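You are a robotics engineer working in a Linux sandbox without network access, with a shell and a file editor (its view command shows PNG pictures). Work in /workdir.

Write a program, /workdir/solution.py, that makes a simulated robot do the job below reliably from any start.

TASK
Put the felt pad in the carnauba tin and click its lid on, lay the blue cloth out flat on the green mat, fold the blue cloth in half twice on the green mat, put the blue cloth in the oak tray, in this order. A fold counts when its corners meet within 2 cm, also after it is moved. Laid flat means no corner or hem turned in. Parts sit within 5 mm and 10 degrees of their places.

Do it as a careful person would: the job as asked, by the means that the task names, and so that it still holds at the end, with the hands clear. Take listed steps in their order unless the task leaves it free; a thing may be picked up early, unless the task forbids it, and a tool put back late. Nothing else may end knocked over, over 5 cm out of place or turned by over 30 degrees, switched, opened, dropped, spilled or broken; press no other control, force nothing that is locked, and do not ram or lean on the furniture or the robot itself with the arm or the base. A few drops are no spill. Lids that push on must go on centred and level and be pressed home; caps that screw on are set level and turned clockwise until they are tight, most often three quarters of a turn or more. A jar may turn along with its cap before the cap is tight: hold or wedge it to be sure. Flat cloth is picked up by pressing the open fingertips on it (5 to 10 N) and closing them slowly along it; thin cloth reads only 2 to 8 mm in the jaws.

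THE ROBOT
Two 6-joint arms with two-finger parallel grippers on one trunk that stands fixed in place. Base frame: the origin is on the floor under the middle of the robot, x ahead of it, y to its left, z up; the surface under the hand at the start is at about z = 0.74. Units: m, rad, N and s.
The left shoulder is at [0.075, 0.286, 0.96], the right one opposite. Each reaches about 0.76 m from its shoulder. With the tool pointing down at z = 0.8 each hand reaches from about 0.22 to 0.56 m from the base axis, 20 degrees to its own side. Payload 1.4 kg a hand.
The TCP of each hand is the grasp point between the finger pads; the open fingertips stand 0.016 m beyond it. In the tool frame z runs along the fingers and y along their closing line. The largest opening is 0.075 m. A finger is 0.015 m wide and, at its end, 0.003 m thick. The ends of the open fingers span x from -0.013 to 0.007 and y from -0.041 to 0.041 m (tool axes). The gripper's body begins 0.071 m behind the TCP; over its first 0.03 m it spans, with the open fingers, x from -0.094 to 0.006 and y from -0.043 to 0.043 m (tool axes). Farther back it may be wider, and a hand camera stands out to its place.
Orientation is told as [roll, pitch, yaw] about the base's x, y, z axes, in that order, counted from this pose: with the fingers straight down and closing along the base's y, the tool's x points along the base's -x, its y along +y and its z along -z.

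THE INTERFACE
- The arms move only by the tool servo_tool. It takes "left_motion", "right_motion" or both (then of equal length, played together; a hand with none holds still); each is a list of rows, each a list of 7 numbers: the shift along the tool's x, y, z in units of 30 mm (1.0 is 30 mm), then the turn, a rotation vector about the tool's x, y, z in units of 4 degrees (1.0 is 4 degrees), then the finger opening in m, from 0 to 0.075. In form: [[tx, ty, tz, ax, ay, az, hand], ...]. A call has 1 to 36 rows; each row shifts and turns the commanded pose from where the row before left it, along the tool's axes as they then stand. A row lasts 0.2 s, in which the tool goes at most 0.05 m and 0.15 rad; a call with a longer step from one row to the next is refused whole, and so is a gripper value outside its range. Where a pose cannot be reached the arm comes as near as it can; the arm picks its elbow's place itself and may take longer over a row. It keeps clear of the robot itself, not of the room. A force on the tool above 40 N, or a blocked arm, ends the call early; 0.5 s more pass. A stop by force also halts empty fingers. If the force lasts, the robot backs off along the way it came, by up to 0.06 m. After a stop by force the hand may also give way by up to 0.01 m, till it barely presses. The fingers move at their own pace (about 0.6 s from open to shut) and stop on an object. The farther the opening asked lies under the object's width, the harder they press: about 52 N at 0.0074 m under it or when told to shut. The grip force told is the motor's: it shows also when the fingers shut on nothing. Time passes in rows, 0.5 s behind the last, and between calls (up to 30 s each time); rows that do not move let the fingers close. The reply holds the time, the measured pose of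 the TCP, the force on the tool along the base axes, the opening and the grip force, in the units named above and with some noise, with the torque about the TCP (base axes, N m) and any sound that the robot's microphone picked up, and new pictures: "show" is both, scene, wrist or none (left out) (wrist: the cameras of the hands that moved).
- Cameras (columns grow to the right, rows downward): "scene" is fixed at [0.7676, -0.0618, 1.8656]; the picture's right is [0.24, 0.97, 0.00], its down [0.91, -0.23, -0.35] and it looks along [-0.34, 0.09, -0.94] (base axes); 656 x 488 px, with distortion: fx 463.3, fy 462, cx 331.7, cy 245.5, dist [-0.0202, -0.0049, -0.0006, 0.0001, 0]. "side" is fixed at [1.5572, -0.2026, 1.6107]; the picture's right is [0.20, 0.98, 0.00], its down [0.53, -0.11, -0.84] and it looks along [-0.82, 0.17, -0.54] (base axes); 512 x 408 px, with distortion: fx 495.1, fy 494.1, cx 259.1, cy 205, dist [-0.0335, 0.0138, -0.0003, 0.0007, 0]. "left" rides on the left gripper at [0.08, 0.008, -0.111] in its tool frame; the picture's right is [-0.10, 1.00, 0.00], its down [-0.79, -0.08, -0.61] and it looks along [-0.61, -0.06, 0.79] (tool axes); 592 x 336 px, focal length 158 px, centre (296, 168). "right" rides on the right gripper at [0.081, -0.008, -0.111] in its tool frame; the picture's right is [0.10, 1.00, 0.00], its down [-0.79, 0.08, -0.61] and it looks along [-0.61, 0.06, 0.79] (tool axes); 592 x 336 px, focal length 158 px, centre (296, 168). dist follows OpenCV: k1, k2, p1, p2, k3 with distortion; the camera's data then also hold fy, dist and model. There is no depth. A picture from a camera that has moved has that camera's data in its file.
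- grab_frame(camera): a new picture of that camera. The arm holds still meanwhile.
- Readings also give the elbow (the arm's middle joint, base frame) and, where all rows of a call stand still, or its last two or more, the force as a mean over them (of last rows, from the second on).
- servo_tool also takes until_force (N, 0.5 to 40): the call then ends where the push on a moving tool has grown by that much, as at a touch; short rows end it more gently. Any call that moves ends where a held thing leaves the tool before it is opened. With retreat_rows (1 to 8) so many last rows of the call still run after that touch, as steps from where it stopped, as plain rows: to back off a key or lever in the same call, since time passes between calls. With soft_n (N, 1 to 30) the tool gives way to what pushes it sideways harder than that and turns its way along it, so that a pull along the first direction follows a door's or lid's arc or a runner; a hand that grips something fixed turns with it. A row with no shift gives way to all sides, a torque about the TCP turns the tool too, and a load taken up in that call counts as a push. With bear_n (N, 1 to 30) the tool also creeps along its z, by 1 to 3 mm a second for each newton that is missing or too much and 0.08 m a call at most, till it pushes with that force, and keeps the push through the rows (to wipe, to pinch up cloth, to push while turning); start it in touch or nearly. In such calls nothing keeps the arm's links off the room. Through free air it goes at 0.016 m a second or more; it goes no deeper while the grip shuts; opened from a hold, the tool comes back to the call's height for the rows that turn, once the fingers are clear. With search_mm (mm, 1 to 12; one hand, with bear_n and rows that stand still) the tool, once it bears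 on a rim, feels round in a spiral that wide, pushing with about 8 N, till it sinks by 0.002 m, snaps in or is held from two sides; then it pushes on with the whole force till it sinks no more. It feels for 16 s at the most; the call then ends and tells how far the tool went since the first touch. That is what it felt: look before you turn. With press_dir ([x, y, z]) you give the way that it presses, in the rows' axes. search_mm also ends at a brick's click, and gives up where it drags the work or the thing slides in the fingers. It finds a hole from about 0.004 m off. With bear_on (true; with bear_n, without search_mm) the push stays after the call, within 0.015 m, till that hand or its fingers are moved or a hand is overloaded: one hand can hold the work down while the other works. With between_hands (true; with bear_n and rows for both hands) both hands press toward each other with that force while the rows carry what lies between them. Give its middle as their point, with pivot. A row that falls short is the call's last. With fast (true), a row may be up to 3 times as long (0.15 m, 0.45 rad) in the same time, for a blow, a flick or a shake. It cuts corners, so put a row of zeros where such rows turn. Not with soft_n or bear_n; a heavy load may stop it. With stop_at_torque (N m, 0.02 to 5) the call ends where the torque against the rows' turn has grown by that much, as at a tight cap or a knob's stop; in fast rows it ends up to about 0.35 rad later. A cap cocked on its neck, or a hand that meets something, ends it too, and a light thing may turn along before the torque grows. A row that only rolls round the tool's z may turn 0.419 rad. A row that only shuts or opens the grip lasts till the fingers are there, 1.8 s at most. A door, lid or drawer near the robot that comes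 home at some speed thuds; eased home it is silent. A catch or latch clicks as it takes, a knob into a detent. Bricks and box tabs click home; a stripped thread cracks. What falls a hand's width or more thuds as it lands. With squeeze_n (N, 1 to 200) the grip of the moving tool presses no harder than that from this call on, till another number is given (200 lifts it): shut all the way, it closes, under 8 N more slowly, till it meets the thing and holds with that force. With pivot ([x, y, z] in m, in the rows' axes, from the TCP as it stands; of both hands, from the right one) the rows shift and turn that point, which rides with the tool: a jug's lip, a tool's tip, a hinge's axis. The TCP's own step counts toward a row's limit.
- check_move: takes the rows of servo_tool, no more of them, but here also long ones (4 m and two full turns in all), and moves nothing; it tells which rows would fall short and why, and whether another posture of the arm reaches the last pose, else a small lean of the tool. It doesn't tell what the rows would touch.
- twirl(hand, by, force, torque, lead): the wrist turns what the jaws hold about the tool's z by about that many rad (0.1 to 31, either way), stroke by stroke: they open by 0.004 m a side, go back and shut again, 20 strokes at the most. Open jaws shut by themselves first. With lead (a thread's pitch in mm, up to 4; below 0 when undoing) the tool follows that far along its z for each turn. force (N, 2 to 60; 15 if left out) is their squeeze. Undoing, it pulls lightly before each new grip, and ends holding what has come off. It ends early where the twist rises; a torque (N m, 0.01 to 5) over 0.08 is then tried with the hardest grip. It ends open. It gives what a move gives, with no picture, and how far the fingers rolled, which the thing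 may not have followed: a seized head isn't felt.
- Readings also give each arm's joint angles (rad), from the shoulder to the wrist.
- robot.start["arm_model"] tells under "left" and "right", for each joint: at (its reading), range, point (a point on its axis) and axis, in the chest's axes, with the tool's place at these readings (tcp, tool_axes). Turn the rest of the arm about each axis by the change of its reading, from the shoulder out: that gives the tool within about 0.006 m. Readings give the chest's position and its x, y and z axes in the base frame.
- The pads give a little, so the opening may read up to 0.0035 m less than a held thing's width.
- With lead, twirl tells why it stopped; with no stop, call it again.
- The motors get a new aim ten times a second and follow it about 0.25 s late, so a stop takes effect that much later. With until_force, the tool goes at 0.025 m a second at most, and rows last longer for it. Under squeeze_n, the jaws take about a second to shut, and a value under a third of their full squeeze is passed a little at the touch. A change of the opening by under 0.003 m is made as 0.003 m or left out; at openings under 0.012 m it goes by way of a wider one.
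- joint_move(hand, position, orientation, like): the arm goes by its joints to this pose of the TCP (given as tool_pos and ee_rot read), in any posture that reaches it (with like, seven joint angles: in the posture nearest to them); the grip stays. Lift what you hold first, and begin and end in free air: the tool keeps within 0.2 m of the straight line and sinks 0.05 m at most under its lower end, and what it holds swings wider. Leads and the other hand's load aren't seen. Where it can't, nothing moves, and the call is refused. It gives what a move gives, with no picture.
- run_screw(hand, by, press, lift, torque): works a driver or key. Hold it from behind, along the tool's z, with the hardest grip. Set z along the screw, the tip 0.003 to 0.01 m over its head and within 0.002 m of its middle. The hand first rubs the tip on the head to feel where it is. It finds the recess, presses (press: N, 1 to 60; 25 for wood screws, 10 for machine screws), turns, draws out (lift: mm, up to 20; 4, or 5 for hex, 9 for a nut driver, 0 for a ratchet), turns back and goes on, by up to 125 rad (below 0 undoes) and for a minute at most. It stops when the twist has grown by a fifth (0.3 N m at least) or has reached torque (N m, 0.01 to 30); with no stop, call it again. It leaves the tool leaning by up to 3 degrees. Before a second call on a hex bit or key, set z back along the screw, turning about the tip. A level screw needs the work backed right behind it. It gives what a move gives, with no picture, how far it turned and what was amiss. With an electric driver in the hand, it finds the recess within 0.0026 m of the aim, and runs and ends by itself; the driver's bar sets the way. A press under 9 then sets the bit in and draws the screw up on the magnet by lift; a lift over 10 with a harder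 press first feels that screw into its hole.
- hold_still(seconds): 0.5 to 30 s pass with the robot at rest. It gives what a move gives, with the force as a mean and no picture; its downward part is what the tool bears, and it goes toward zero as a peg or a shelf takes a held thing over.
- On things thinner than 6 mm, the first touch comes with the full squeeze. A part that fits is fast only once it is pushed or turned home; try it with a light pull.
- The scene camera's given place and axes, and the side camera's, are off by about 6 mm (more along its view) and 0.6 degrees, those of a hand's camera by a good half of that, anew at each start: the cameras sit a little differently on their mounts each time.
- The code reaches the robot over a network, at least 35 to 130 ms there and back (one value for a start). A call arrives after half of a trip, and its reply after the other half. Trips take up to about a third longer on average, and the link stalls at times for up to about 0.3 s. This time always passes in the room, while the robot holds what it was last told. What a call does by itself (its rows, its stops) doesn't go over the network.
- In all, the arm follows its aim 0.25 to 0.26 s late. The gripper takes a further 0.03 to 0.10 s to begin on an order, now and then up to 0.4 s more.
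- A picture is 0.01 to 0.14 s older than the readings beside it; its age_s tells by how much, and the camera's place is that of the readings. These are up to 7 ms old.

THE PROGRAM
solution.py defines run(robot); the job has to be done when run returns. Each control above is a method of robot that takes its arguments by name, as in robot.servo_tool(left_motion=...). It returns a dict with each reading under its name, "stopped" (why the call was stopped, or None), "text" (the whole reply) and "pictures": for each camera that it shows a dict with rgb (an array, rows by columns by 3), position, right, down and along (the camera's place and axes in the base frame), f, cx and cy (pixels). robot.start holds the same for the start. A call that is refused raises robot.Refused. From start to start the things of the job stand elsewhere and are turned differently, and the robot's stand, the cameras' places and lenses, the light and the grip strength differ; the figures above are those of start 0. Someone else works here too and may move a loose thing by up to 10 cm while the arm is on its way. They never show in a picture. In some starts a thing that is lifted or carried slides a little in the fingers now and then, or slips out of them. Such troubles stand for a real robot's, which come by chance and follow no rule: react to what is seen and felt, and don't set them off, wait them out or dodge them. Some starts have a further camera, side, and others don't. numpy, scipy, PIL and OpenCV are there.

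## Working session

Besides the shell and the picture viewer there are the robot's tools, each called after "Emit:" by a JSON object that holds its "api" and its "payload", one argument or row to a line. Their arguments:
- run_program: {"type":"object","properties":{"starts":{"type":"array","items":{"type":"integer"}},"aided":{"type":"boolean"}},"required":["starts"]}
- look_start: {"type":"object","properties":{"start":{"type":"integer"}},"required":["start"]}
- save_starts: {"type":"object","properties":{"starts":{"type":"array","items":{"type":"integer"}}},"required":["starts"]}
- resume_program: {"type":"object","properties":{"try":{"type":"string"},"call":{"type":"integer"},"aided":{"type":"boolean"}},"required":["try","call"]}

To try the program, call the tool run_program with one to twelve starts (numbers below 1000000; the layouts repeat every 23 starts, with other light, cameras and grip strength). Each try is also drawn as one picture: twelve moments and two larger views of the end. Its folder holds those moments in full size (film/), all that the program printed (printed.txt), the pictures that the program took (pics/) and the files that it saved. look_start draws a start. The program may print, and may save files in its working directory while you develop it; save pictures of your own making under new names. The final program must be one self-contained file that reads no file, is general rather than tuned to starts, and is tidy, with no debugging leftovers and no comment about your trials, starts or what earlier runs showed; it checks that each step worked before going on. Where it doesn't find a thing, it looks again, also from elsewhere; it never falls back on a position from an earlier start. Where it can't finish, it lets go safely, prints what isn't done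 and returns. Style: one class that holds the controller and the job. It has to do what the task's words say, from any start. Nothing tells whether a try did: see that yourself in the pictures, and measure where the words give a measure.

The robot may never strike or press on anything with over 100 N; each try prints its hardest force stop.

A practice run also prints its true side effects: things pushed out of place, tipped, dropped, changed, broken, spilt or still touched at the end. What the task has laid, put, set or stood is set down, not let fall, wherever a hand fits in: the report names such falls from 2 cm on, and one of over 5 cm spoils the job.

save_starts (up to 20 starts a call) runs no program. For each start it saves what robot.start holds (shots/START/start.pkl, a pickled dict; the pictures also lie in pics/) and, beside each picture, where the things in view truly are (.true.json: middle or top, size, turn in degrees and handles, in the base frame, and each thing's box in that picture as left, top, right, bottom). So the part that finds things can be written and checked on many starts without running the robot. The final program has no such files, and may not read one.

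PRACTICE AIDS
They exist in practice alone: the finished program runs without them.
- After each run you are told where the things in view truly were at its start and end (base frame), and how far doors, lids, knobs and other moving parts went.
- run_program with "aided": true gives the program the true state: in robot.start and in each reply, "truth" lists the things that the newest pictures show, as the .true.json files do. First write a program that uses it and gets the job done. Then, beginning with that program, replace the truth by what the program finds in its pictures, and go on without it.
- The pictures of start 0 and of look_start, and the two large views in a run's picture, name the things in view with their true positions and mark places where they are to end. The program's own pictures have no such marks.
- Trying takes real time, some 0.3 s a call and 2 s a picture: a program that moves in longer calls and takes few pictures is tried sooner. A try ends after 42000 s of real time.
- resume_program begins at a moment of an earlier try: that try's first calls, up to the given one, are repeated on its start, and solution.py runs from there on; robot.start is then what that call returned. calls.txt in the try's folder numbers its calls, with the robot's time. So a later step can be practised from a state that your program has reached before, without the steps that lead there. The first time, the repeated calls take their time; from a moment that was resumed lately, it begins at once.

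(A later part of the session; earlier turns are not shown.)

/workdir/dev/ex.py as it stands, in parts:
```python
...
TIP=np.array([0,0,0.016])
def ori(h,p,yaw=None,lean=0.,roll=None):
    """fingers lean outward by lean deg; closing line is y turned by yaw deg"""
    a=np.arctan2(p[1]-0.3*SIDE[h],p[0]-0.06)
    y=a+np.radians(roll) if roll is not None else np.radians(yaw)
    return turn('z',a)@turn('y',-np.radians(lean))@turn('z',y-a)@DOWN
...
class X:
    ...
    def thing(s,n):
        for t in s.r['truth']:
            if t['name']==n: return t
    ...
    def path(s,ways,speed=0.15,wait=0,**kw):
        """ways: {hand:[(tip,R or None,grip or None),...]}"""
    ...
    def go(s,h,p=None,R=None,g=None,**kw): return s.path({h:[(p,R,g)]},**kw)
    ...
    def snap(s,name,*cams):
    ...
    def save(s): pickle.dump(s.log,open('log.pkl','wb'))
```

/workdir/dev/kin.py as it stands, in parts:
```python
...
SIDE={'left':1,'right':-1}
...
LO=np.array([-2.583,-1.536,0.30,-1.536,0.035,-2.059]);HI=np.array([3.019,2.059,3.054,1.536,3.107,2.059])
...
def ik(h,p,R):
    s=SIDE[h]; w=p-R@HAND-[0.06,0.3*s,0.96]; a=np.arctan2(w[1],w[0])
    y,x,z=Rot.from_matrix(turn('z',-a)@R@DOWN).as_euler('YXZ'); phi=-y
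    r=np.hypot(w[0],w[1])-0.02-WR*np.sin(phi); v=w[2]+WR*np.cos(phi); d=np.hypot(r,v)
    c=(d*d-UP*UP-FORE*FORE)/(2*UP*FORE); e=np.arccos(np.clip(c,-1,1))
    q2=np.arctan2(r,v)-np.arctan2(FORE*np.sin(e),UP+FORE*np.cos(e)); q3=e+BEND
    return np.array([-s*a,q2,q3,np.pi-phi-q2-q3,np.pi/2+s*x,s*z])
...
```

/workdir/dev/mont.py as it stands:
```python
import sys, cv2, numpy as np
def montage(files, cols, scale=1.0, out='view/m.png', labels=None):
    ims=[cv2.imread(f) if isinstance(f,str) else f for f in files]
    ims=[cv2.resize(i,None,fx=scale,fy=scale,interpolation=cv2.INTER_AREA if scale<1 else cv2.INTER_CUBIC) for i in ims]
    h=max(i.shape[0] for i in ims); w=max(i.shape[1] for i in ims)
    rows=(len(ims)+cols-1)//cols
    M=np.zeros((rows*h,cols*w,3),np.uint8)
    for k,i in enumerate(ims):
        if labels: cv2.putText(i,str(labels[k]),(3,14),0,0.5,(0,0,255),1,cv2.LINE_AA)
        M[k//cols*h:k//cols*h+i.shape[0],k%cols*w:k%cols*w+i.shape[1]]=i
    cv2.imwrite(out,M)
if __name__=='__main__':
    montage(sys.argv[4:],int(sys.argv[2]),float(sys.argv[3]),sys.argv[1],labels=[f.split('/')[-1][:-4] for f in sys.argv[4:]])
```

Emit:
{"api": "run_program", "payload": {
  "starts": [0],
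  "aided": true
}}

```text
start 0: the program ran to its end; ended at 36 s after 33 calls; force stops 0; side effects: none; picture: runs/004_start0/film.png
truly, at the start (base frame, m): felt pad middle [0.379, -0.412, 0.757], turned 95.0 degrees; carnauba tin lid middle [0.506, -0.334, 0.765], turned 5.0 degrees; blue cloth middle [0.497, 0.381, 0.759], its own corners [[0.464, 0.439, 0.741], [0.408, 0.352, 0.753], [0.602, 0.358, 0.741], [0.563, 0.501, 0.741]], 25% lying open; green mat top [0.47, 0.02, 0.74], turned -90.0 degrees; oak tray top [0.355, -0.394, 0.748], turned 95.0 degrees; oak tray middle [0.397, -0.39, 0.756], turned 95.0 degrees; carnauba wax tin middle [0.515, -0.429, 0.769], turned 95.0 degrees
truly, at the end (base frame, m): felt pad middle [0.379, -0.412, 0.757], turned 95.0 degrees; carnauba tin lid middle [0.506, -0.334, 0.765], turned 5.0 degrees; blue cloth middle [0.477, 0.227, 0.747], its own corners [[0.576, 0.131, 0.761], [0.501, 0.155, 0.741], [0.454, 0.143, 0.746], [0.506, 0.441, 0.741]], 49% lying open; green mat top [0.47, 0.02, 0.74], turned -90.0 degrees; oak tray top [0.355, -0.394, 0.748], turned 95.0 degrees; oak tray middle [0.397, -0.39, 0.756], turned 95.0 degrees; carnauba wax tin middle [0.515, -0.429, 0.769], turned 95.0 degrees
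 0.4834, 0.7583]
left_ee_rot: [-0.002, -0.475, 0.363]
left_wrist_force: [1.1, -0.3, 1.1]
left_ft_torque: [-0.03, 0.0, 0.02]
left_gripper_width: 0.04
left_grasp_force: 0.1
left_joint angles: [-0.36, 0.932, 0.0, 1.4, 0.335, 1.571, 0.003]
left_elbow: [0.2768, 0.3811, 1.1169]
right_tool_pos: [0.3001, -0.1456, 0.973]
right_ee_rot: [0.003, 0.002, 0.002]
right_wrist_force: [0.1, 0.2, 0.1]
right_ft_torque: [-0.02, -0.02, 0.0]
right_gripper_width: 0.075
right_grasp_force: 0.0
right_joint angles: [0.497, 0.194, 0.0, 1.639, 1.307, 1.567, 0.496]
right_elbow: [0.122, -0.2659, 1.2189]
left joints allow a turn about the tool's z of: [2.094, -2.094]
chest position: [-0.0001, -0.0, 0.96]
chest axes: [[1.0, 0.0, 0.0], [0.0, 1.0, 0.0], [0.0, 0.0, 1.0]]
stopped in row 2 (left hand): the force on the tool changed by as much as was asked; the commanded pose now lies on the row's line, as far along as the tool got
#9 t=15.9 (7.7 real 34.9) l [0.5554 0.4856 0.7444] e[ 1. -0.  1.] F[0.5, 0.4, 0.6] w0.0025 g8.8  
    shut [[0.464, 0.439, 0.741], [0.409, 0.352, 0.754], [0.602, 0.357, 0.741], [0.569, 0.499, 0.741]] 0.24 0.805
#11 t=17.0 (1.1 real 4.2) l [0.5423 0.4818 0.7964] e[-1. -1. -4.] F[0.5, 0.1, -0.3] w0.0025 g8.6  
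    lift [[0.464, 0.439, 0.741], [0.408, 0.352, 0.754], [0.602, 0.357, 0.741], [0.556, 0.494, 0.79]] 0.24 0.805
#14 t=19.6 (2.6 real 8.9) l [0.4906 0.3513 0.9949] e[-9.  1. -5.] F[0.0, -0.1, -0.6] w0.0025 g8.4  
    lift2 [[0.476, 0.421, 0.741], [0.406, 0.353, 0.751], [0.519, 0.374, 0.741], [0.507, 0.359, 0.996]] 0.16 1.008
#18 t=22.9 (3.3 real 10.8) l [0.4837 0.0964 1.2061] e[-16.  -4. -14.] F[-1.3, 0.5, -2.5] w0.0025 g8.5  
    lift3 [[0.431, 0.09, 0.929], [0.51, 0.125, 0.786], [0.476, 0.059, 0.923], [0.498, 0.093, 1.219]] 0.14 1.228
#23 t=26.1 (3.2 real 8.2) l [0.4838 0.0955 1.2074] e[-16.  -5. -13.] F[-1.5, 0.0, -1.5] w0.0025 g8.1  
    lift4 [[0.439, 0.08, 0.927], [0.514, 0.131, 0.786], [0.489, 0.053, 0.925], [0.498, 0.093, 1.219]] 0.14 1.228
#25 t=31.7 (5.6 real 18.7) l [0.4968 0.4184 0.7471] e[-3. -2. -3.] F[-0.4, -1.8, 1.4] w0.0025 g8.6  
    laid [[0.577, 0.133, 0.762], [0.501, 0.155, 0.741], [0.454, 0.143, 0.745], [0.512, 0.429, 0.742]] 0.48 0.776
#29 t=33.0 (1.3 real 2.8) l [0.4993 0.4196 0.7481] e[-1. -0. -2.] F[1.1, -0.9, 0.3] w0.0396 g0.0  
#30 t=35.6 (2.6 real 3.7) l [0.2939 0.4142 0.9385] e[ -6.  -6. -11.] F[1.7, 0.4, 0.1] w0.0396 g0.0  
    done [[0.576, 0.131, 0.761], [0.501, 0.155, 0.741], [0.454, 0.143, 0.746], [0.506, 0.441, 0.741]] 0.49 0.774
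```

```bash
cd /workdir; P=runs/004_start0; grep '^#' $P/printed.txt | head -5 | cut -c1-200; python3 dev/mont.py view/m.png 3 1.0 $P/x_0[234]*left.png $P/x_05*side.png $P/x_06*side.png $P/x_06*scene.png $P/x_06*left.png $P/x_06*right.png $P/x_09*scene.png
```

```text
#1 t=4.2 (4.2 real 2.7) l [0.5421 0.4826 0.822 ] e[-1. -0.  2.] F[-2.4, -0.4, 0.3] w0.04 g0.2  
#5 t=5.5 (1.3 real 0.6) l [0.5442 0.4829 0.7683] e[ 1. -0.  3.] F[-1.7, -1.9, 0.1] w0.04 g0.2  
#7 t=8.2 (2.7 real 7.9) l [0.5552 0.486  0.7441] e[12.  3. 24.] F[1.1, -0.3, 1.1] w0.04 g0.1 stopped in row 2 (left hand): the force on the tool changed by as much as was asked; the commanded pose now
#9 t=15.9 (7.7 real 34.9) l [0.5554 0.4856 0.7444] e[ 1. -0.  1.] F[0.5, 0.4, 0.6] w0.0025 g8.8  
#11 t=17.0 (1.1 real 4.2) l [0.5423 0.4818 0.7964] e[-1. -1. -4.] F[0.5, 0.1, -0.3] w0.0025 g8.6  
```

View /workdir/view/m.png

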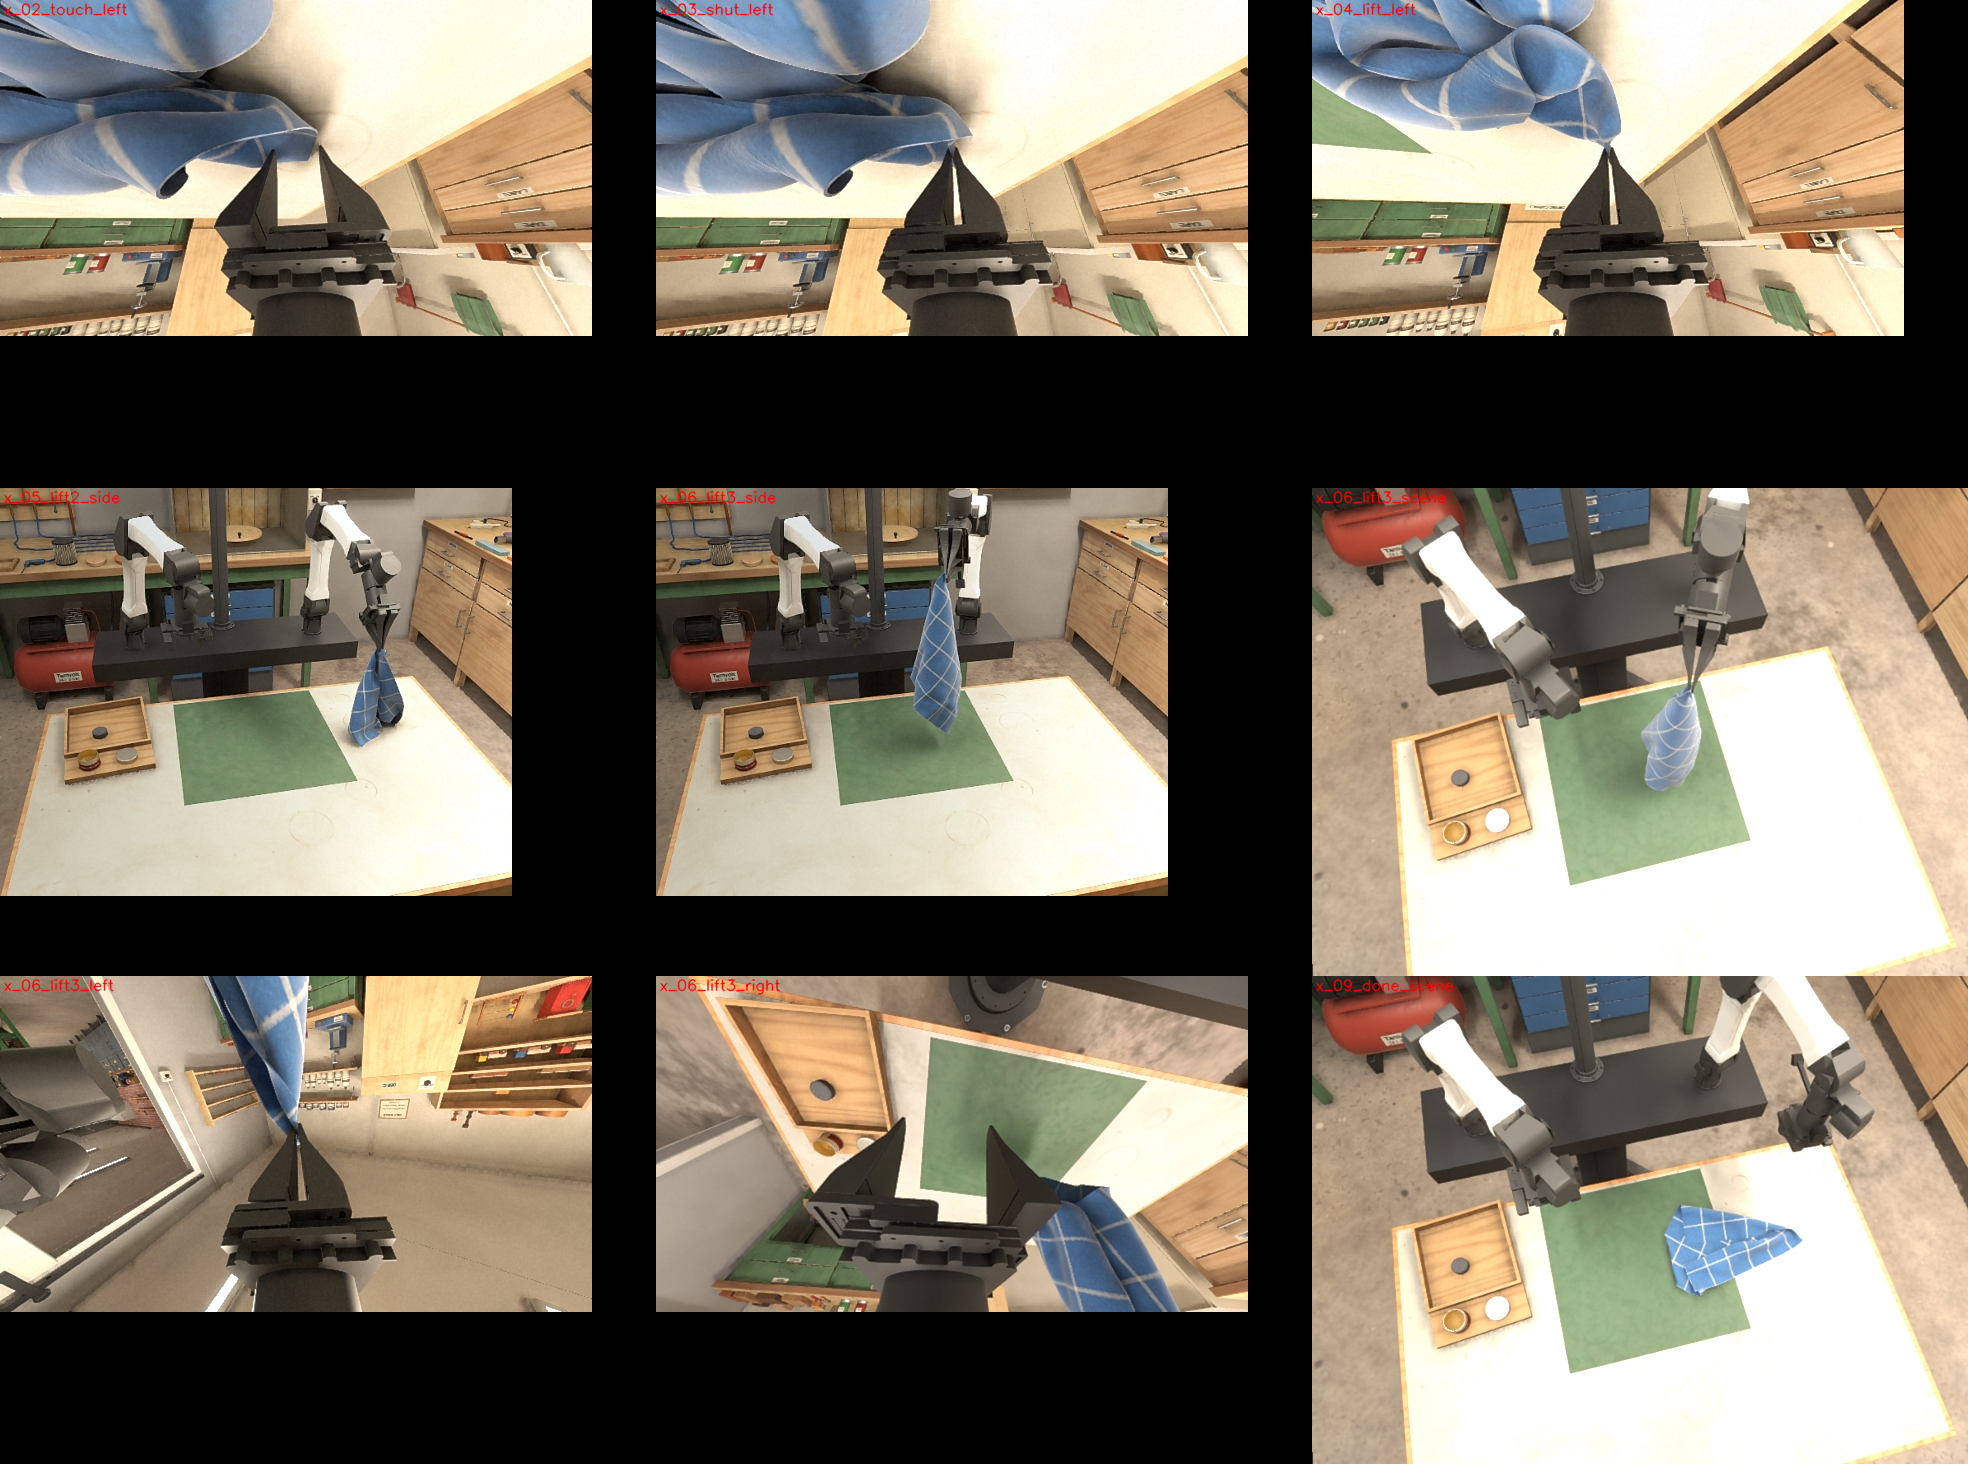

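```bash
cd /workdir; cat > solution.py <<'E'
import sys; sys.path.insert(0,'/workdir/dev')
from ex import *
def run(robot):
    x=X(robot); print('start',time.time())
    m=np.array(x.thing('green mat')['top'])
    park={h:(np.array([.19,.55*s,.98]),) for h,s in SIDE.items()}
    park={h:[(p[0],ori(h,p[0],roll=0),0.075)] for h,p in park.items()}
    x.path(park,speed=0.24); x.snap('park','scene','left','right','side')
    rng=np.random.default_rng(1)
    for h,s in SIDE.items():
        k=0
        while k<16:
            p=np.array([rng.uniform(m[0]-.15,m[0]+.15),m[1]+s*rng.uniform(-.05,.3),rng.uniform(.85,.93)])
            R=ori(h,p,roll=rng.uniform(-70,70),lean=rng.uniform(-10,40))
            q=ik(h,p-R@TIP,R)
            if (q<LO+.1).any() or (q>HI-.1).any() or q[2]<.7: continue
            k+=1
            x.go(h,p,R,speed=0.24,wait=1); x.snap('cal',h)
        x.path({h:park[h]},speed=0.24)
    x.save(); print('end',time.time())
E
```

```text
(no output)
```

Emit:
{"api": "run_program", "payload": {
  "starts": [0,1,5,7,8,14],
  "aided": true
}}

```text
start 0: the program ran to its end; ended at 96 s after 71 calls; force stops 0; side effects: none; picture: runs/005_start0/film.png
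truly, at the start (base frame, m): felt pad middle [0.379, -0.412, 0.757], turned 95.0 degrees; carnauba tin lid middle [0.506, -0.334, 0.765], turned 5.0 degrees; blue cloth middle [0.497, 0.381, 0.759], its own corners [[0.464, 0.439, 0.741], [0.408, 0.352, 0.753], [0.602, 0.358, 0.741], [0.563, 0.501, 0.741]], 25% lying open; green mat top [0.47, 0.02, 0.74], turned -90.0 degrees; oak tray top [0.355, -0.394, 0.748], turned 95.0 degrees; oak tray middle [0.397, -0.39, 0.756], turned 95.0 degrees; carnauba wax tin middle [0.515, -0.429, 0.769], turned 95.0 degrees
truly, at the end (base frame, m): felt pad middle [0.379, -0.412, 0.757], turned 95.0 degrees; carnauba tin lid middle [0.506, -0.334, 0.765], turned 5.0 degrees; blue cloth middle [0.497, 0.381, 0.759], its own corners [[0.464, 0.439, 0.741], [0.408, 0.352, 0.753], [0.602, 0.358, 0.741], [0.563, 0.501, 0.741]], 25% lying open; green mat top [0.47, 0.02, 0.74], turned -90.0 degrees; oak tray top [0.355, -0.394, 0.748], turned 95.0 degrees; oak tray middle [0.397, -0.39, 0.756], turned 95.0 degrees; carnauba wax tin middle [0.515, -0.429, 0.769], turned 95.0 degrees
63, 0.501, 0.741]] 0.25 0.804
#49 t=65.7 (1.9 real 1.2) r [0.5383 0.0044 0.8856] e[-2.  0.  4.] F[-3.5, -1.5, -1.1] w0.075 g0.1  
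    cal [[0.464, 0.439, 0.741], [0.408, 0.352, 0.753], [0.602, 0.358, 0.741], [0.563, 0.501, 0.741]] 0.25 0.804
#51 t=68.0 (2.3 real 1.4) r [ 0.4373 -0.268   0.8993] e[ 0.  3. -1.] F[2.1, 0.4, -0.2] w0.075 g0.0  
    cal [[0.464, 0.439, 0.741], [0.408, 0.352, 0.753], [0.602, 0.358, 0.741], [0.563, 0.501, 0.741]] 0.25 0.804
#53 t=70.3 (2.3 real 1.4) r [ 0.4133 -0.0712  0.9235] e[ 1. -3. -2.] F[0.6, 0.1, 0.4] w0.075 g0.0  
    cal [[0.464, 0.439, 0.741], [0.408, 0.352, 0.753], [0.602, 0.358, 0.741], [0.563, 0.501, 0.741]] 0.25 0.804
#55 t=73.2 (2.9 real 1.7) r [ 0.4091 -0.2783  0.87  ] e[-2.  1. -1.] F[-0.2, 0.2, -0.4] w0.075 g0.1  
    cal [[0.464, 0.439, 0.741], [0.408, 0.352, 0.753], [0.602, 0.358, 0.741], [0.563, 0.501, 0.741]] 0.25 0.804
#57 t=76.3 (3.1 real 1.7) r [ 0.4537 -0.0613  0.8899] e[-0. -1.  2.] F[-1.9, -1.2, 0.6] w0.075 g0.0  
    cal [[0.464, 0.439, 0.741], [0.408, 0.352, 0.753], [0.602, 0.358, 0.741], [0.563, 0.501, 0.741]] 0.25 0.804
#59 t=79.3 (3.0 real 1.7) r [ 0.4885 -0.0655  0.9117] e[-0.  0. -2.] F[0.1, 0.7, 0.4] w0.075 g0.1  
    cal [[0.464, 0.439, 0.741], [0.408, 0.352, 0.753], [0.602, 0.358, 0.741], [0.563, 0.501, 0.741]] 0.25 0.804
#61 t=81.4 (2.1 real 1.3) r [ 0.346  -0.2663  0.8929] e[ 3.  1. -0.] F[0.6, 0.4, -0.7] w0.075 g0.2  
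    cal [[0.464, 0.439, 0.741], [0.408, 0.352, 0.753], [0.602, 0.358, 0.741], [0.563, 0.501, 0.741]] 0.25 0.804
#63 t=83.5 (2.1 real 1.2) r [ 0.3676 -0.2628  0.862 ] e[ 0.  0. -0.] F[-0.7, -0.3, 0.4] w0.075 g0.1  
    cal [[0.464, 0.439, 0.741], [0.408, 0.352, 0.753], [0.602, 0.358, 0.741], [0.563, 0.501, 0.741]] 0.25 0.804
#65 t=87.0 (3.5 real 2.0) r [ 0.3794 -0.1188  0.886 ] e[ 2. -1. -0.] F[0.2, -0.3, -0.7] w0.075 g0.0  
    cal [[0.464, 0.439, 0.741], [0.408, 0.352, 0.753], [0.602, 0.358, 0.741], [0.563, 0.501, 0.741]] 0.25 0.804
#67 t=89.5 (2.5 real 1.6) r [ 0.356  -0.0567  0.8584] e[ 1. -1.  1.] F[-0.6, -0.7, 0.0] w0.075 g0.1  
    cal [[0.464, 0.439, 0.741], [0.408, 0.352, 0.753], [0.602, 0.358, 0.741], [0.563, 0.501, 0.741]] 0.25 0.804
#69 t=91.2 (1.7 real 1.1) r [ 0.3994 -0.0312  0.8565] e[ 0. -0. -1.] F[0.6, 0.7, -1.1] w0.075 g0.1  
    cal [[0.464, 0.439, 0.741], [0.408, 0.352, 0.753], [0.602, 0.358, 0.741], [0.563, 0.501, 0.741]] 0.25 0.804
#71 t=95.7 (4.5 real 2.8) r [ 0.1892 -0.548   0.9749] e[-1.  2. -5.] F[-0.7, 1.6, -0.9] w0.075 g0.1  
end 1798937282.0279162

start 1: the program ran to its end; ended at 100 s after 71 calls; force stops 0; side effects: none; picture: runs/005_start1/film.png
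truly, at the start (base frame, m): felt pad middle [0.47, -0.484, 0.757], turned -41.0 degrees; carnauba tin lid middle [0.431, -0.628, 0.765], turned -131.0 degrees; blue cloth middle [0.507, 0.168, 0.761], its own corners [[0.46, 0.208, 0.741], [0.419, 0.128, 0.759], [0.609, 0.141, 0.741], [0.541, 0.289, 0.741]], 24% lying open; green mat top [0.52, -0.13, 0.74], turned -90.0 degrees; oak tray top [0.499, -0.48, 0.748], turned -41.0 degrees; carnauba wax tin middle [0.359, -0.566, 0.769], turned -41.0 degrees; oak tray middle [0.472, -0.512, 0.756], turned -41.0 degrees
truly, at the end (base frame, m): felt pad middle [0.47, -0.484, 0.757], turned -41.0 degrees; carnauba tin lid middle [0.431, -0.628, 0.765], turned -131.0 degrees; blue cloth middle [0.507, 0.168, 0.761], its own corners [[0.46, 0.208, 0.741], [0.419, 0.128, 0.759], [0.609, 0.141, 0.741], [0.541, 0.289, 0.741]], 24% lying open; green mat top [0.52, -0.13, 0.74], turned -90.0 degrees; oak tray top [0.499, -0.48, 0.748], turned -41.0 degrees; carnauba wax tin middle [0.359, -0.566, 0.769], turned -41.0 degrees; oak tray middle [0.472, -0.512, 0.756], turned -41.0 degrees
1, 0.289, 0.741]] 0.24 0.808
#49 t=67.6 (2.7 real 1.6) r [ 0.487  -0.0897  0.857 ] e[ 1. -3.  0.] F[-1.6, -1.3, -0.2] w0.0749 g0.0  
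    cal [[0.46, 0.208, 0.741], [0.419, 0.128, 0.759], [0.609, 0.141, 0.741], [0.541, 0.289, 0.741]] 0.24 0.808
#51 t=70.5 (2.9 real 1.7) r [ 0.5085 -0.3908  0.8736] e[-0. -1. -2.] F[0.6, -0.1, -0.1] w0.0749 g0.1  
    cal [[0.46, 0.208, 0.741], [0.419, 0.128, 0.759], [0.609, 0.141, 0.741], [0.541, 0.289, 0.741]] 0.24 0.808
#53 t=75.4 (4.9 real 2.8) r [ 0.3878 -0.1134  0.9272] e[-1. -1.  0.] F[-0.5, 0.3, 0.3] w0.0749 g0.1  
    cal [[0.46, 0.208, 0.741], [0.419, 0.128, 0.759], [0.609, 0.141, 0.741], [0.541, 0.289, 0.741]] 0.24 0.808
#55 t=76.9 (1.5 real 0.9) r [ 0.4096 -0.2157  0.876 ] e[-0. -0. -1.] F[-0.8, 0.5, 1.0] w0.0749 g0.0  
    cal [[0.46, 0.208, 0.741], [0.419, 0.128, 0.759], [0.609, 0.141, 0.741], [0.541, 0.289, 0.741]] 0.24 0.808
#57 t=81.6 (4.7 real 2.6) r [ 0.3945 -0.4055  0.9004] e[-0. -1.  1.] F[-1.0, 0.9, 0.4] w0.0749 g0.0  
    cal [[0.46, 0.208, 0.741], [0.419, 0.128, 0.759], [0.609, 0.141, 0.741], [0.541, 0.289, 0.741]] 0.24 0.808
#59 t=87.1 (5.5 real 3.2) r [ 0.42   -0.0912  0.8579] e[ 1. -3.  3.] F[-1.1, -0.6, 0.8] w0.0749 g0.1  
    cal [[0.46, 0.208, 0.741], [0.419, 0.128, 0.759], [0.609, 0.141, 0.741], [0.541, 0.289, 0.741]] 0.24 0.808
#61 t=90.6 (3.5 real 2.0) r [ 0.4533 -0.274   0.8949] e[ 0. -1.  0.] F[-0.1, 0.6, -0.6] w0.0749 g0.1  
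    cal [[0.46, 0.208, 0.741], [0.419, 0.128, 0.759], [0.609, 0.141, 0.741], [0.541, 0.289, 0.741]] 0.24 0.808
#63 t=92.5 (1.9 real 1.1) r [ 0.4858 -0.2769  0.901 ] e[ 0. -1.  1.] F[-1.4, 0.4, -0.7] w0.0749 g0.0  
    cal [[0.46, 0.208, 0.741], [0.419, 0.128, 0.759], [0.609, 0.141, 0.741], [0.541, 0.289, 0.741]] 0.24 0.808
#65 t=94.2 (1.7 real 1.1) r [ 0.4327 -0.1305  0.9232] e[-1. -2. -5.] F[0.3, -0.3, 0.0] w0.0749 g0.1  
    cal [[0.46, 0.208, 0.741], [0.419, 0.128, 0.759], [0.609, 0.141, 0.741], [0.541, 0.289, 0.741]] 0.24 0.808
#67 t=96.1 (1.9 real 1.2) r [ 0.3886 -0.304   0.8559] e[1. 0. 2.] F[-2.2, 0.8, -0.4] w0.0749 g0.1  
    cal [[0.46, 0.208, 0.741], [0.419, 0.128, 0.759], [0.609, 0.141, 0.741], [0.541, 0.289, 0.741]] 0.24 0.808
#69 t=98.0 (1.9 real 1.1) r [ 0.4513 -0.2846  0.9154] e[-0. -3.  1.] F[-1.9, -0.4, 0.3] w0.0749 g0.0  
    cal [[0.46, 0.208, 0.741], [0.419, 0.128, 0.759], [0.609, 0.141, 0.741], [0.541, 0.289, 0.741]] 0.24 0.808
#71 t=100.3 (2.3 real 1.4) r [ 0.1916 -0.5497  0.9803] e[2. 0. 0.] F[0.0, 1.7, -0.4] w0.0749 g0.0  
end 1798937283.4235945

start 5: the program ran to its end; ended at 100 s after 71 calls; force stops 0; side effects: none; picture: runs/005_start5/film.png
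truly, at the start (base frame, m): felt pad middle [0.456, -0.479, 0.757], turned -21.0 degrees; carnauba tin lid middle [0.469, -0.628, 0.765], turned -111.0 degrees; blue cloth middle [0.556, 0.204, 0.76], its own corners [[0.527, 0.264, 0.741], [0.475, 0.183, 0.753], [0.625, 0.195, 0.741], [0.6, 0.32, 0.741]], 22% lying open; green mat top [0.52, -0.13, 0.74], turned -90.0 degrees; oak tray top [0.483, -0.466, 0.748], turned -21.0 degrees; carnauba wax tin middle [0.38, -0.594, 0.769], turned -21.0 degrees; oak tray middle [0.468, -0.505, 0.756], turned -21.0 degrees
truly, at the end (base frame, m): felt pad middle [0.456, -0.479, 0.757], turned -21.0 degrees; carnauba tin lid middle [0.469, -0.628, 0.765], turned -111.0 degrees; blue cloth middle [0.556, 0.204, 0.76], its own corners [[0.527, 0.264, 0.741], [0.475, 0.183, 0.753], [0.625, 0.195, 0.741], [0.6, 0.32, 0.741]], 22% lying open; green mat top [0.52, -0.13, 0.74], turned -90.0 degrees; oak tray top [0.483, -0.466, 0.748], turned -21.0 degrees; carnauba wax tin middle [0.38, -0.594, 0.769], turned -21.0 degrees; oak tray middle [0.468, -0.505, 0.756], turned -21.0 degrees
], [0.625, 0.195, 0.741], [0.6, 0.32, 0.741]] 0.22 0.811
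#49 t=67.7 (2.7 real 1.6) r [ 0.4851 -0.0894  0.8574] e[-1. -2.  1.] F[-2.2, -0.5, 0.0] w0.075 g0.1  
    cal [[0.527, 0.264, 0.741], [0.475, 0.183, 0.753], [0.625, 0.195, 0.741], [0.6, 0.32, 0.741]] 0.22 0.811
#51 t=70.5 (2.8 real 1.7) r [ 0.5084 -0.3921  0.8727] e[-1. -3. -3.] F[0.1, 0.1, 0.1] w0.075 g0.0  
    cal [[0.527, 0.264, 0.741], [0.475, 0.183, 0.753], [0.625, 0.195, 0.741], [0.6, 0.32, 0.741]] 0.22 0.811
#53 t=75.4 (4.9 real 2.9) r [ 0.3872 -0.1139  0.9272] e[-1. -1.  0.] F[-0.9, -0.9, -0.2] w0.075 g0.0  
    cal [[0.527, 0.264, 0.741], [0.475, 0.183, 0.753], [0.625, 0.195, 0.741], [0.6, 0.32, 0.741]] 0.22 0.811
#55 t=76.9 (1.5 real 0.9) r [ 0.4101 -0.217   0.8755] e[ 0. -2. -2.] F[0.5, 0.4, -0.6] w0.075 g0.0  
    cal [[0.527, 0.264, 0.741], [0.475, 0.183, 0.753], [0.625, 0.195, 0.741], [0.6, 0.32, 0.741]] 0.22 0.811
#57 t=81.8 (4.9 real 2.9) r [ 0.3932 -0.4047  0.8991] e[-1. -0. -1.] F[-2.6, 0.6, -1.0] w0.075 g0.0  
    cal [[0.527, 0.264, 0.741], [0.475, 0.183, 0.753], [0.625, 0.195, 0.741], [0.6, 0.32, 0.741]] 0.22 0.811
#59 t=87.2 (5.4 real 3.2) r [ 0.4188 -0.091   0.8572] e[-0. -3.  2.] F[-0.3, -0.6, 0.5] w0.075 g0.0  
    cal [[0.527, 0.264, 0.741], [0.475, 0.183, 0.753], [0.625, 0.195, 0.741], [0.6, 0.32, 0.741]] 0.22 0.811
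#61 t=90.7 (3.5 real 2.0) r [ 0.4517 -0.2738  0.8941] e[-1. -1. -0.] F[-1.2, -0.5, 0.5] w0.075 g0.0  
    cal [[0.527, 0.264, 0.741], [0.475, 0.183, 0.753], [0.625, 0.195, 0.741], [0.6, 0.32, 0.741]] 0.22 0.811
#63 t=92.6 (1.9 real 1.1) r [ 0.4849 -0.2761  0.8996] e[-1.  0.  0.] F[-3.3, 0.7, -0.4] w0.075 g0.1  
    cal [[0.527, 0.264, 0.741], [0.475, 0.183, 0.753], [0.625, 0.195, 0.741], [0.6, 0.32, 0.741]] 0.22 0.811
#65 t=94.3 (1.7 real 1.0) r [ 0.4344 -0.1298  0.9251] e[ 1. -2. -4.] F[0.0, 0.8, 0.1] w0.075 g0.0  
    cal [[0.527, 0.264, 0.741], [0.475, 0.183, 0.753], [0.625, 0.195, 0.741], [0.6, 0.32, 0.741]] 0.22 0.811
#67 t=96.2 (1.9 real 1.2) r [ 0.3886 -0.3045  0.8552] e[ 1. -0.  1.] F[-0.4, -0.2, 0.1] w0.075 g0.0  
    cal [[0.527, 0.264, 0.741], [0.475, 0.183, 0.753], [0.625, 0.195, 0.741], [0.6, 0.32, 0.741]] 0.22 0.811
#69 t=98.1 (1.9 real 1.1) r [ 0.451  -0.2848  0.9144] e[-1. -3.  0.] F[-0.8, -0.9, -0.3] w0.075 g0.1  
    cal [[0.527, 0.264, 0.741], [0.475, 0.183, 0.753], [0.625, 0.195, 0.741], [0.6, 0.32, 0.741]] 0.22 0.811
#71 t=100.4 (2.3 real 1.4) r [ 0.1918 -0.5509  0.9788] e[ 2. -1. -1.] F[-1.7, 2.2, -1.1] w0.075 g0.0  
end 1798937283.759779

start 7: the program ran to its end; ended at 94 s after 71 calls; force stops 0; side effects: none; picture: runs/005_start7/film.png
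truly, at the start (base frame, m): felt pad middle [0.443, -0.473, 0.757], turned 91.0 degrees; carnauba tin lid middle [0.576, -0.406, 0.765], turned 1.0 degrees; blue cloth middle [0.496, 0.241, 0.758], its own corners [[0.444, 0.27, 0.741], [0.416, 0.173, 0.75], [0.589, 0.243, 0.743], [0.544, 0.37, 0.741]], 26% lying open; green mat top [0.47, -0.08, 0.74], turned -90.0 degrees; oak tray top [0.421, -0.454, 0.748], turned 91.0 degrees; oak tray middle [0.463, -0.453, 0.756], turned 91.0 degrees; carnauba wax tin middle [0.578, -0.501, 0.769], turned 91.0 degrees
truly, at the end (base frame, m): felt pad middle [0.443, -0.473, 0.757], turned 91.0 degrees; carnauba tin lid middle [0.576, -0.406, 0.765], turned 1.0 degrees; blue cloth middle [0.496, 0.241, 0.758], its own corners [[0.444, 0.27, 0.741], [0.416, 0.173, 0.75], [0.589, 0.243, 0.743], [0.544, 0.37, 0.741]], 26% lying open; green mat top [0.47, -0.08, 0.74], turned -90.0 degrees; oak tray top [0.421, -0.454, 0.748], turned 91.0 degrees; oak tray middle [0.463, -0.453, 0.756], turned 91.0 degrees
0.589, 0.243, 0.743], [0.544, 0.37, 0.741]] 0.26 0.795
#49 t=63.1 (2.7 real 1.6) r [ 0.3444 -0.2023  0.8667] e[ 1. -1. -0.] F[-0.9, -0.1, -0.6] w0.0749 g0.1  
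    cal [[0.444, 0.27, 0.741], [0.416, 0.173, 0.75], [0.589, 0.243, 0.743], [0.544, 0.37, 0.741]] 0.26 0.795
#51 t=65.0 (1.9 real 1.2) r [ 0.5388 -0.0998  0.8808] e[-1. -4. -1.] F[-3.3, -1.7, -0.5] w0.0749 g0.1  
    cal [[0.444, 0.27, 0.741], [0.416, 0.173, 0.75], [0.589, 0.243, 0.743], [0.544, 0.37, 0.741]] 0.26 0.795
#53 t=67.3 (2.3 real 1.4) r [ 0.4386 -0.3703  0.8991] e[ 2.  1. -1.] F[1.2, -0.2, 0.0] w0.0749 g0.0  
    cal [[0.444, 0.27, 0.741], [0.416, 0.173, 0.75], [0.589, 0.243, 0.743], [0.544, 0.37, 0.741]] 0.26 0.795
#55 t=69.6 (2.3 real 1.4) r [ 0.413  -0.1696  0.9253] e[ 0. -1.  0.] F[1.1, 0.0, 0.2] w0.0749 g0.1  
    cal [[0.444, 0.27, 0.741], [0.416, 0.173, 0.75], [0.589, 0.243, 0.743], [0.544, 0.37, 0.741]] 0.26 0.795
#57 t=72.3 (2.7 real 1.6) r [ 0.4113 -0.3775  0.8735] e[0. 2. 3.] F[0.7, 0.3, 0.2] w0.0749 g0.1  
    cal [[0.444, 0.27, 0.741], [0.416, 0.173, 0.75], [0.589, 0.243, 0.743], [0.544, 0.37, 0.741]] 0.26 0.795
#59 t=75.3 (3.0 real 1.7) r [ 0.4539 -0.1625  0.8882] e[-0. -2.  0.] F[-1.2, -0.7, -0.8] w0.0749 g0.2  
    cal [[0.444, 0.27, 0.741], [0.416, 0.173, 0.75], [0.589, 0.243, 0.743], [0.544, 0.37, 0.741]] 0.26 0.795
#61 t=78.2 (2.9 real 1.8) r [ 0.4885 -0.1666  0.9115] e[-0. -1. -2.] F[1.6, 0.7, 0.0] w0.0749 g0.2  
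    cal [[0.444, 0.27, 0.741], [0.416, 0.173, 0.75], [0.589, 0.243, 0.743], [0.544, 0.37, 0.741]] 0.26 0.795
#63 t=80.3 (2.1 real 1.3) r [ 0.3447 -0.3662  0.8926] e[ 2.  1. -1.] F[1.3, 0.0, 0.1] w0.0749 g0.2  
    cal [[0.444, 0.27, 0.741], [0.416, 0.173, 0.75], [0.589, 0.243, 0.743], [0.544, 0.37, 0.741]] 0.26 0.795
#65 t=82.8 (2.5 real 1.7) r [ 0.503  -0.044   0.8639] e[-0. -2. -1.] F[-1.4, -1.1, 0.2] w0.0749 g0.0  
    cal [[0.444, 0.27, 0.741], [0.416, 0.173, 0.75], [0.589, 0.243, 0.743], [0.544, 0.37, 0.741]] 0.26 0.795
#67 t=85.8 (3.0 real 1.8) r [ 0.3675 -0.3631  0.8617] e[-0.  0. -1.] F[1.7, 0.2, 0.9] w0.0749 g0.1  
    cal [[0.444, 0.27, 0.741], [0.416, 0.173, 0.75], [0.589, 0.243, 0.743], [0.544, 0.37, 0.741]] 0.26 0.795
#69 t=89.3 (3.5 real 2.1) r [ 0.378  -0.22    0.8849] e[ 0. -2. -1.] F[0.9, 0.5, 0.6] w0.0749 g0.0  
    cal [[0.444, 0.27, 0.741], [0.416, 0.173, 0.75], [0.589, 0.243, 0.743], [0.544, 0.37, 0.741]] 0.26 0.795
#71 t=94.2 (4.9 real 3.0) r [ 0.19   -0.5491  0.9793] e[ 0.  1. -1.] F[-0.7, 2.9, -1.2] w0.0749 g0.1  
end 1798937278.6010928

start 8: the program ran to its end; ended at 96 s after 71 calls; force stops 0; side effects: none; picture: runs/005_start8/film.png
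truly, at the start (base frame, m): felt pad middle [0.447, -0.412, 0.757], turned -5.0 degrees; carnauba tin lid middle [0.499, -0.552, 0.765], turned -95.0 degrees; blue cloth middle [0.511, 0.252, 0.758], its own corners [[0.465, 0.295, 0.741], [0.431, 0.206, 0.763], [0.603, 0.267, 0.741], [0.583, 0.37, 0.741]], 25% lying open; green mat top [0.47, -0.03, 0.74], turned -90.0 degrees; oak tray top [0.469, -0.392, 0.748], turned -5.0 degrees; carnauba wax tin middle [0.405, -0.543, 0.769], turned -5.0 degrees; oak tray middle [0.465, -0.434, 0.756], turned -5.0 degrees
truly, at the end (base frame, m): felt pad middle [0.447, -0.412, 0.757], turned -5.0 degrees; carnauba tin lid middle [0.499, -0.552, 0.765], turned -95.0 degrees; blue cloth middle [0.511, 0.252, 0.758], its own corners [[0.465, 0.295, 0.741], [0.431, 0.206, 0.763], [0.603, 0.267, 0.741], [0.583, 0.37, 0.741]], 25% lying open; green mat top [0.47, -0.03, 0.74], turned -90.0 degrees; oak tray top [0.469, -0.392, 0.748], turned -5.0 degrees; carnauba wax tin middle [0.405, -0.543, 0.769], turned -5.0 degrees; oak tray middle [0.465, -0.434, 0.756], turned -5.0 degrees
 0.741], [0.583, 0.37, 0.741]] 0.25 0.799
#49 t=66.2 (3.3 real 1.9) r [ 0.3432 -0.1513  0.8666] e[ 0. -0. -0.] F[0.8, 1.3, -0.1] w0.075 g0.1  
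    cal [[0.465, 0.295, 0.741], [0.431, 0.206, 0.763], [0.603, 0.267, 0.741], [0.583, 0.37, 0.741]] 0.25 0.799
#51 t=68.2 (2.0 real 1.2) r [ 0.54   -0.047   0.8836] e[-0. -1.  2.] F[1.6, 1.1, 0.3] w0.075 g0.0  
    cal [[0.465, 0.295, 0.741], [0.431, 0.206, 0.763], [0.603, 0.267, 0.741], [0.583, 0.37, 0.741]] 0.25 0.799
#53 t=70.6 (2.4 real 1.5) r [ 0.4395 -0.3184  0.8987] e[ 2.  3. -1.] F[0.1, 0.1, -0.3] w0.075 g0.1  
    cal [[0.465, 0.295, 0.741], [0.431, 0.206, 0.763], [0.603, 0.267, 0.741], [0.583, 0.37, 0.741]] 0.25 0.799
#55 t=72.9 (2.3 real 1.4) r [ 0.4119 -0.118   0.9248] e[-1.  0. -0.] F[-0.4, -0.4, -0.1] w0.075 g0.2  
    cal [[0.465, 0.295, 0.741], [0.431, 0.206, 0.763], [0.603, 0.267, 0.741], [0.583, 0.37, 0.741]] 0.25 0.799
#57 t=75.7 (2.8 real 1.6) r [ 0.4113 -0.3268  0.8728] e[0. 3. 2.] F[0.6, 0.3, 0.1] w0.075 g0.1  
    cal [[0.465, 0.295, 0.741], [0.431, 0.206, 0.763], [0.603, 0.267, 0.741], [0.583, 0.37, 0.741]] 0.25 0.799
#59 t=78.6 (2.9 real 1.6) r [ 0.4539 -0.1119  0.8898] e[-0. -2.  2.] F[-1.1, -1.0, 0.4] w0.075 g0.0  
    cal [[0.465, 0.295, 0.741], [0.431, 0.206, 0.763], [0.603, 0.267, 0.741], [0.583, 0.37, 0.741]] 0.25 0.799
#61 t=81.6 (3.0 real 1.7) r [ 0.4878 -0.1163  0.9117] e[-1. -1. -2.] F[2.6, 1.0, 0.4] w0.075 g0.1  
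    cal [[0.465, 0.295, 0.741], [0.431, 0.206, 0.763], [0.603, 0.267, 0.741], [0.583, 0.37, 0.741]] 0.25 0.799
#63 t=83.8 (2.2 real 1.3) r [ 0.3449 -0.315   0.8927] e[ 2.  2. -1.] F[0.3, -0.5, -0.7] w0.075 g0.0  
    cal [[0.465, 0.295, 0.741], [0.431, 0.206, 0.763], [0.603, 0.267, 0.741], [0.583, 0.37, 0.741]] 0.25 0.799
#65 t=85.9 (2.1 real 1.3) r [ 0.3673 -0.313   0.8625] e[-0.  0.  0.] F[-0.5, 0.9, -0.4] w0.075 g0.0  
    cal [[0.465, 0.295, 0.741], [0.431, 0.206, 0.763], [0.603, 0.267, 0.741], [0.583, 0.37, 0.741]] 0.25 0.799
#67 t=89.5 (3.6 real 2.1) r [ 0.377  -0.1697  0.886 ] e[-1. -2. -0.] F[1.8, 1.1, -0.4] w0.075 g0.0  
    cal [[0.465, 0.295, 0.741], [0.431, 0.206, 0.763], [0.603, 0.267, 0.741], [0.583, 0.37, 0.741]] 0.25 0.799
#69 t=92.0 (2.5 real 1.5) r [ 0.3545 -0.1069  0.8583] e[-1. -1.  1.] F[-2.1, -0.7, -1.1] w0.075 g0.0  
    cal [[0.465, 0.295, 0.741], [0.431, 0.206, 0.763], [0.603, 0.267, 0.741], [0.583, 0.37, 0.741]] 0.25 0.799
#71 t=95.8 (3.8 real 2.3) r [ 0.1895 -0.5494  0.9793] e[-1.  1. -1.] F[-1.7, 2.4, -1.5] w0.075 g0.1  
end 1798937279.4762034

start 14: the program ran to its end; ended at 96 s after 71 calls; force stops 0; side effects: none; picture: runs/005_start14/film.png
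truly, at the start (base frame, m): felt pad middle [0.479, -0.42, 0.757], turned 168.0 degrees; carnauba tin lid middle [0.444, -0.275, 0.765], turned 78.0 degrees; blue cloth middle [0.562, 0.357, 0.758], its own corners [[0.541, 0.427, 0.741], [0.474, 0.355, 0.743], [0.642, 0.36, 0.741], [0.65, 0.439, 0.741]], 23% lying open; green mat top [0.52, 0.02, 0.74], turned -90.0 degrees; oak tray top [0.455, -0.437, 0.748], turned 168.0 degrees; oak tray middle [0.464, -0.396, 0.756], turned 168.0 degrees; carnauba wax tin middle [0.537, -0.296, 0.769], turned 168.0 degrees
truly, at the end (base frame, m): felt pad middle [0.479, -0.42, 0.757], turned 168.0 degrees; carnauba tin lid middle [0.444, -0.275, 0.765], turned 78.0 degrees; blue cloth middle [0.562, 0.357, 0.758], its own corners [[0.541, 0.427, 0.741], [0.474, 0.355, 0.743], [0.642, 0.36, 0.741], [0.65, 0.439, 0.741]], 23% lying open; green mat top [0.52, 0.02, 0.74], turned -90.0 degrees; oak tray top [0.455, -0.437, 0.748], turned 168.0 degrees; oak tray middle [0.464, -0.396, 0.756], turned 168.0 degrees
2, 0.36, 0.741], [0.65, 0.439, 0.741]] 0.23 0.797
#49 t=63.6 (2.2 real 1.3) r [ 0.4643 -0.0678  0.9241] e[ 2.  1. -1.] F[0.4, 0.1, 0.5] w0.0751 g0.1  
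    cal [[0.541, 0.427, 0.741], [0.474, 0.355, 0.743], [0.642, 0.36, 0.741], [0.65, 0.439, 0.741]] 0.23 0.797
#51 t=66.5 (2.9 real 1.8) r [ 0.4631 -0.2773  0.8725] e[2. 2. 2.] F[0.4, -0.1, 0.4] w0.0751 g0.0  
    cal [[0.541, 0.427, 0.741], [0.474, 0.355, 0.743], [0.642, 0.36, 0.741], [0.65, 0.439, 0.741]] 0.23 0.797
#53 t=68.3 (1.8 real 1.1) r [ 0.5415 -0.0667  0.9152] e[ 3. -1.  2.] F[-1.1, -1.8, -0.7] w0.0751 g0.0  
    cal [[0.541, 0.427, 0.741], [0.474, 0.355, 0.743], [0.642, 0.36, 0.741], [0.65, 0.439, 0.741]] 0.23 0.797
#55 t=70.3 (2.0 real 1.3) r [ 0.3956 -0.2654  0.8934] e[3. 2. 0.] F[0.0, -0.1, -0.2] w0.0751 g0.1  
    cal [[0.541, 0.427, 0.741], [0.474, 0.355, 0.743], [0.642, 0.36, 0.741], [0.65, 0.439, 0.741]] 0.23 0.797
#57 t=72.4 (2.1 real 1.2) r [ 0.4184 -0.2623  0.8632] e[1. 1. 1.] F[-2.3, 0.8, -0.2] w0.0751 g0.0  
    cal [[0.541, 0.427, 0.741], [0.474, 0.355, 0.743], [0.642, 0.36, 0.741], [0.65, 0.439, 0.741]] 0.23 0.797
#59 t=75.8 (3.4 real 2.2) r [ 0.4285 -0.1182  0.8847] e[ 1. -0. -1.] F[1.3, 0.7, -0.7] w0.0751 g0.1  
    cal [[0.541, 0.427, 0.741], [0.474, 0.355, 0.743], [0.642, 0.36, 0.741], [0.65, 0.439, 0.741]] 0.23 0.797
#61 t=78.3 (2.5 real 1.5) r [ 0.4051 -0.055   0.8593] e[-0.  1.  2.] F[-1.8, -1.3, -0.3] w0.0751 g0.1  
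    cal [[0.541, 0.427, 0.741], [0.474, 0.355, 0.743], [0.642, 0.36, 0.741], [0.65, 0.439, 0.741]] 0.23 0.797
#63 t=80.0 (1.7 real 1.0) r [ 0.4508 -0.0321  0.8552] e[ 2. -1. -3.] F[0.0, 0.9, 0.3] w0.0751 g0.1  
    cal [[0.541, 0.427, 0.741], [0.474, 0.355, 0.743], [0.642, 0.36, 0.741], [0.65, 0.439, 0.741]] 0.23 0.797
#65 t=84.2 (4.2 real 2.5) r [ 0.5101 -0.237   0.8731] e[ 1.  3. -2.] F[0.4, 0.5, 0.3] w0.0751 g0.0  
    cal [[0.541, 0.427, 0.741], [0.474, 0.355, 0.743], [0.642, 0.36, 0.741], [0.65, 0.439, 0.741]] 0.23 0.797
#67 t=89.1 (4.9 real 3.0) r [ 0.4104 -0.0649  0.8775] e[1. 0. 0.] F[-0.6, -0.8, -0.7] w0.0751 g0.0  
    cal [[0.541, 0.427, 0.741], [0.474, 0.355, 0.743], [0.642, 0.36, 0.741], [0.65, 0.439, 0.741]] 0.23 0.797
#69 t=93.5 (4.4 real 2.8) r [ 0.3954 -0.2532  0.8974] e[ 1.  1. -2.] F[0.1, 0.1, 0.5] w0.0751 g0.0  
    cal [[0.541, 0.427, 0.741], [0.474, 0.355, 0.743], [0.642, 0.36, 0.741], [0.65, 0.439, 0.741]] 0.23 0.797
#71 t=95.8 (2.3 real 1.4) r [ 0.1911 -0.5481  0.9784] e[ 1.  2. -2.] F[-0.5, 2.1, -1.5] w0.0751 g0.0  
end 1798937281.6292868
```

```bash
cd /workdir; grep -E '^(start|end)' runs/*/printed.txt
```

```text
runs/005_start0/printed.txt:start 1798937199.7538493
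runs/005_start0/printed.txt:end 1798937282.0279162
runs/005_start1/printed.txt:start 1798937201.0112484
runs/005_start1/printed.txt:end 1798937283.4235945
runs/005_start14/printed.txt:start 1798937200.416348
runs/005_start14/printed.txt:end 1798937281.6292868
runs/005_start5/printed.txt:start 1798937199.8446982
runs/005_start5/printed.txt:end 1798937283.759779
runs/005_start7/printed.txt:start 1798937197.6275268
runs/005_start7/printed.txt:end 1798937278.6010928
runs/005_start8/printed.txt:start 1798937197.6283522
runs/005_start8/printed.txt:end 1798937279.4762034
```

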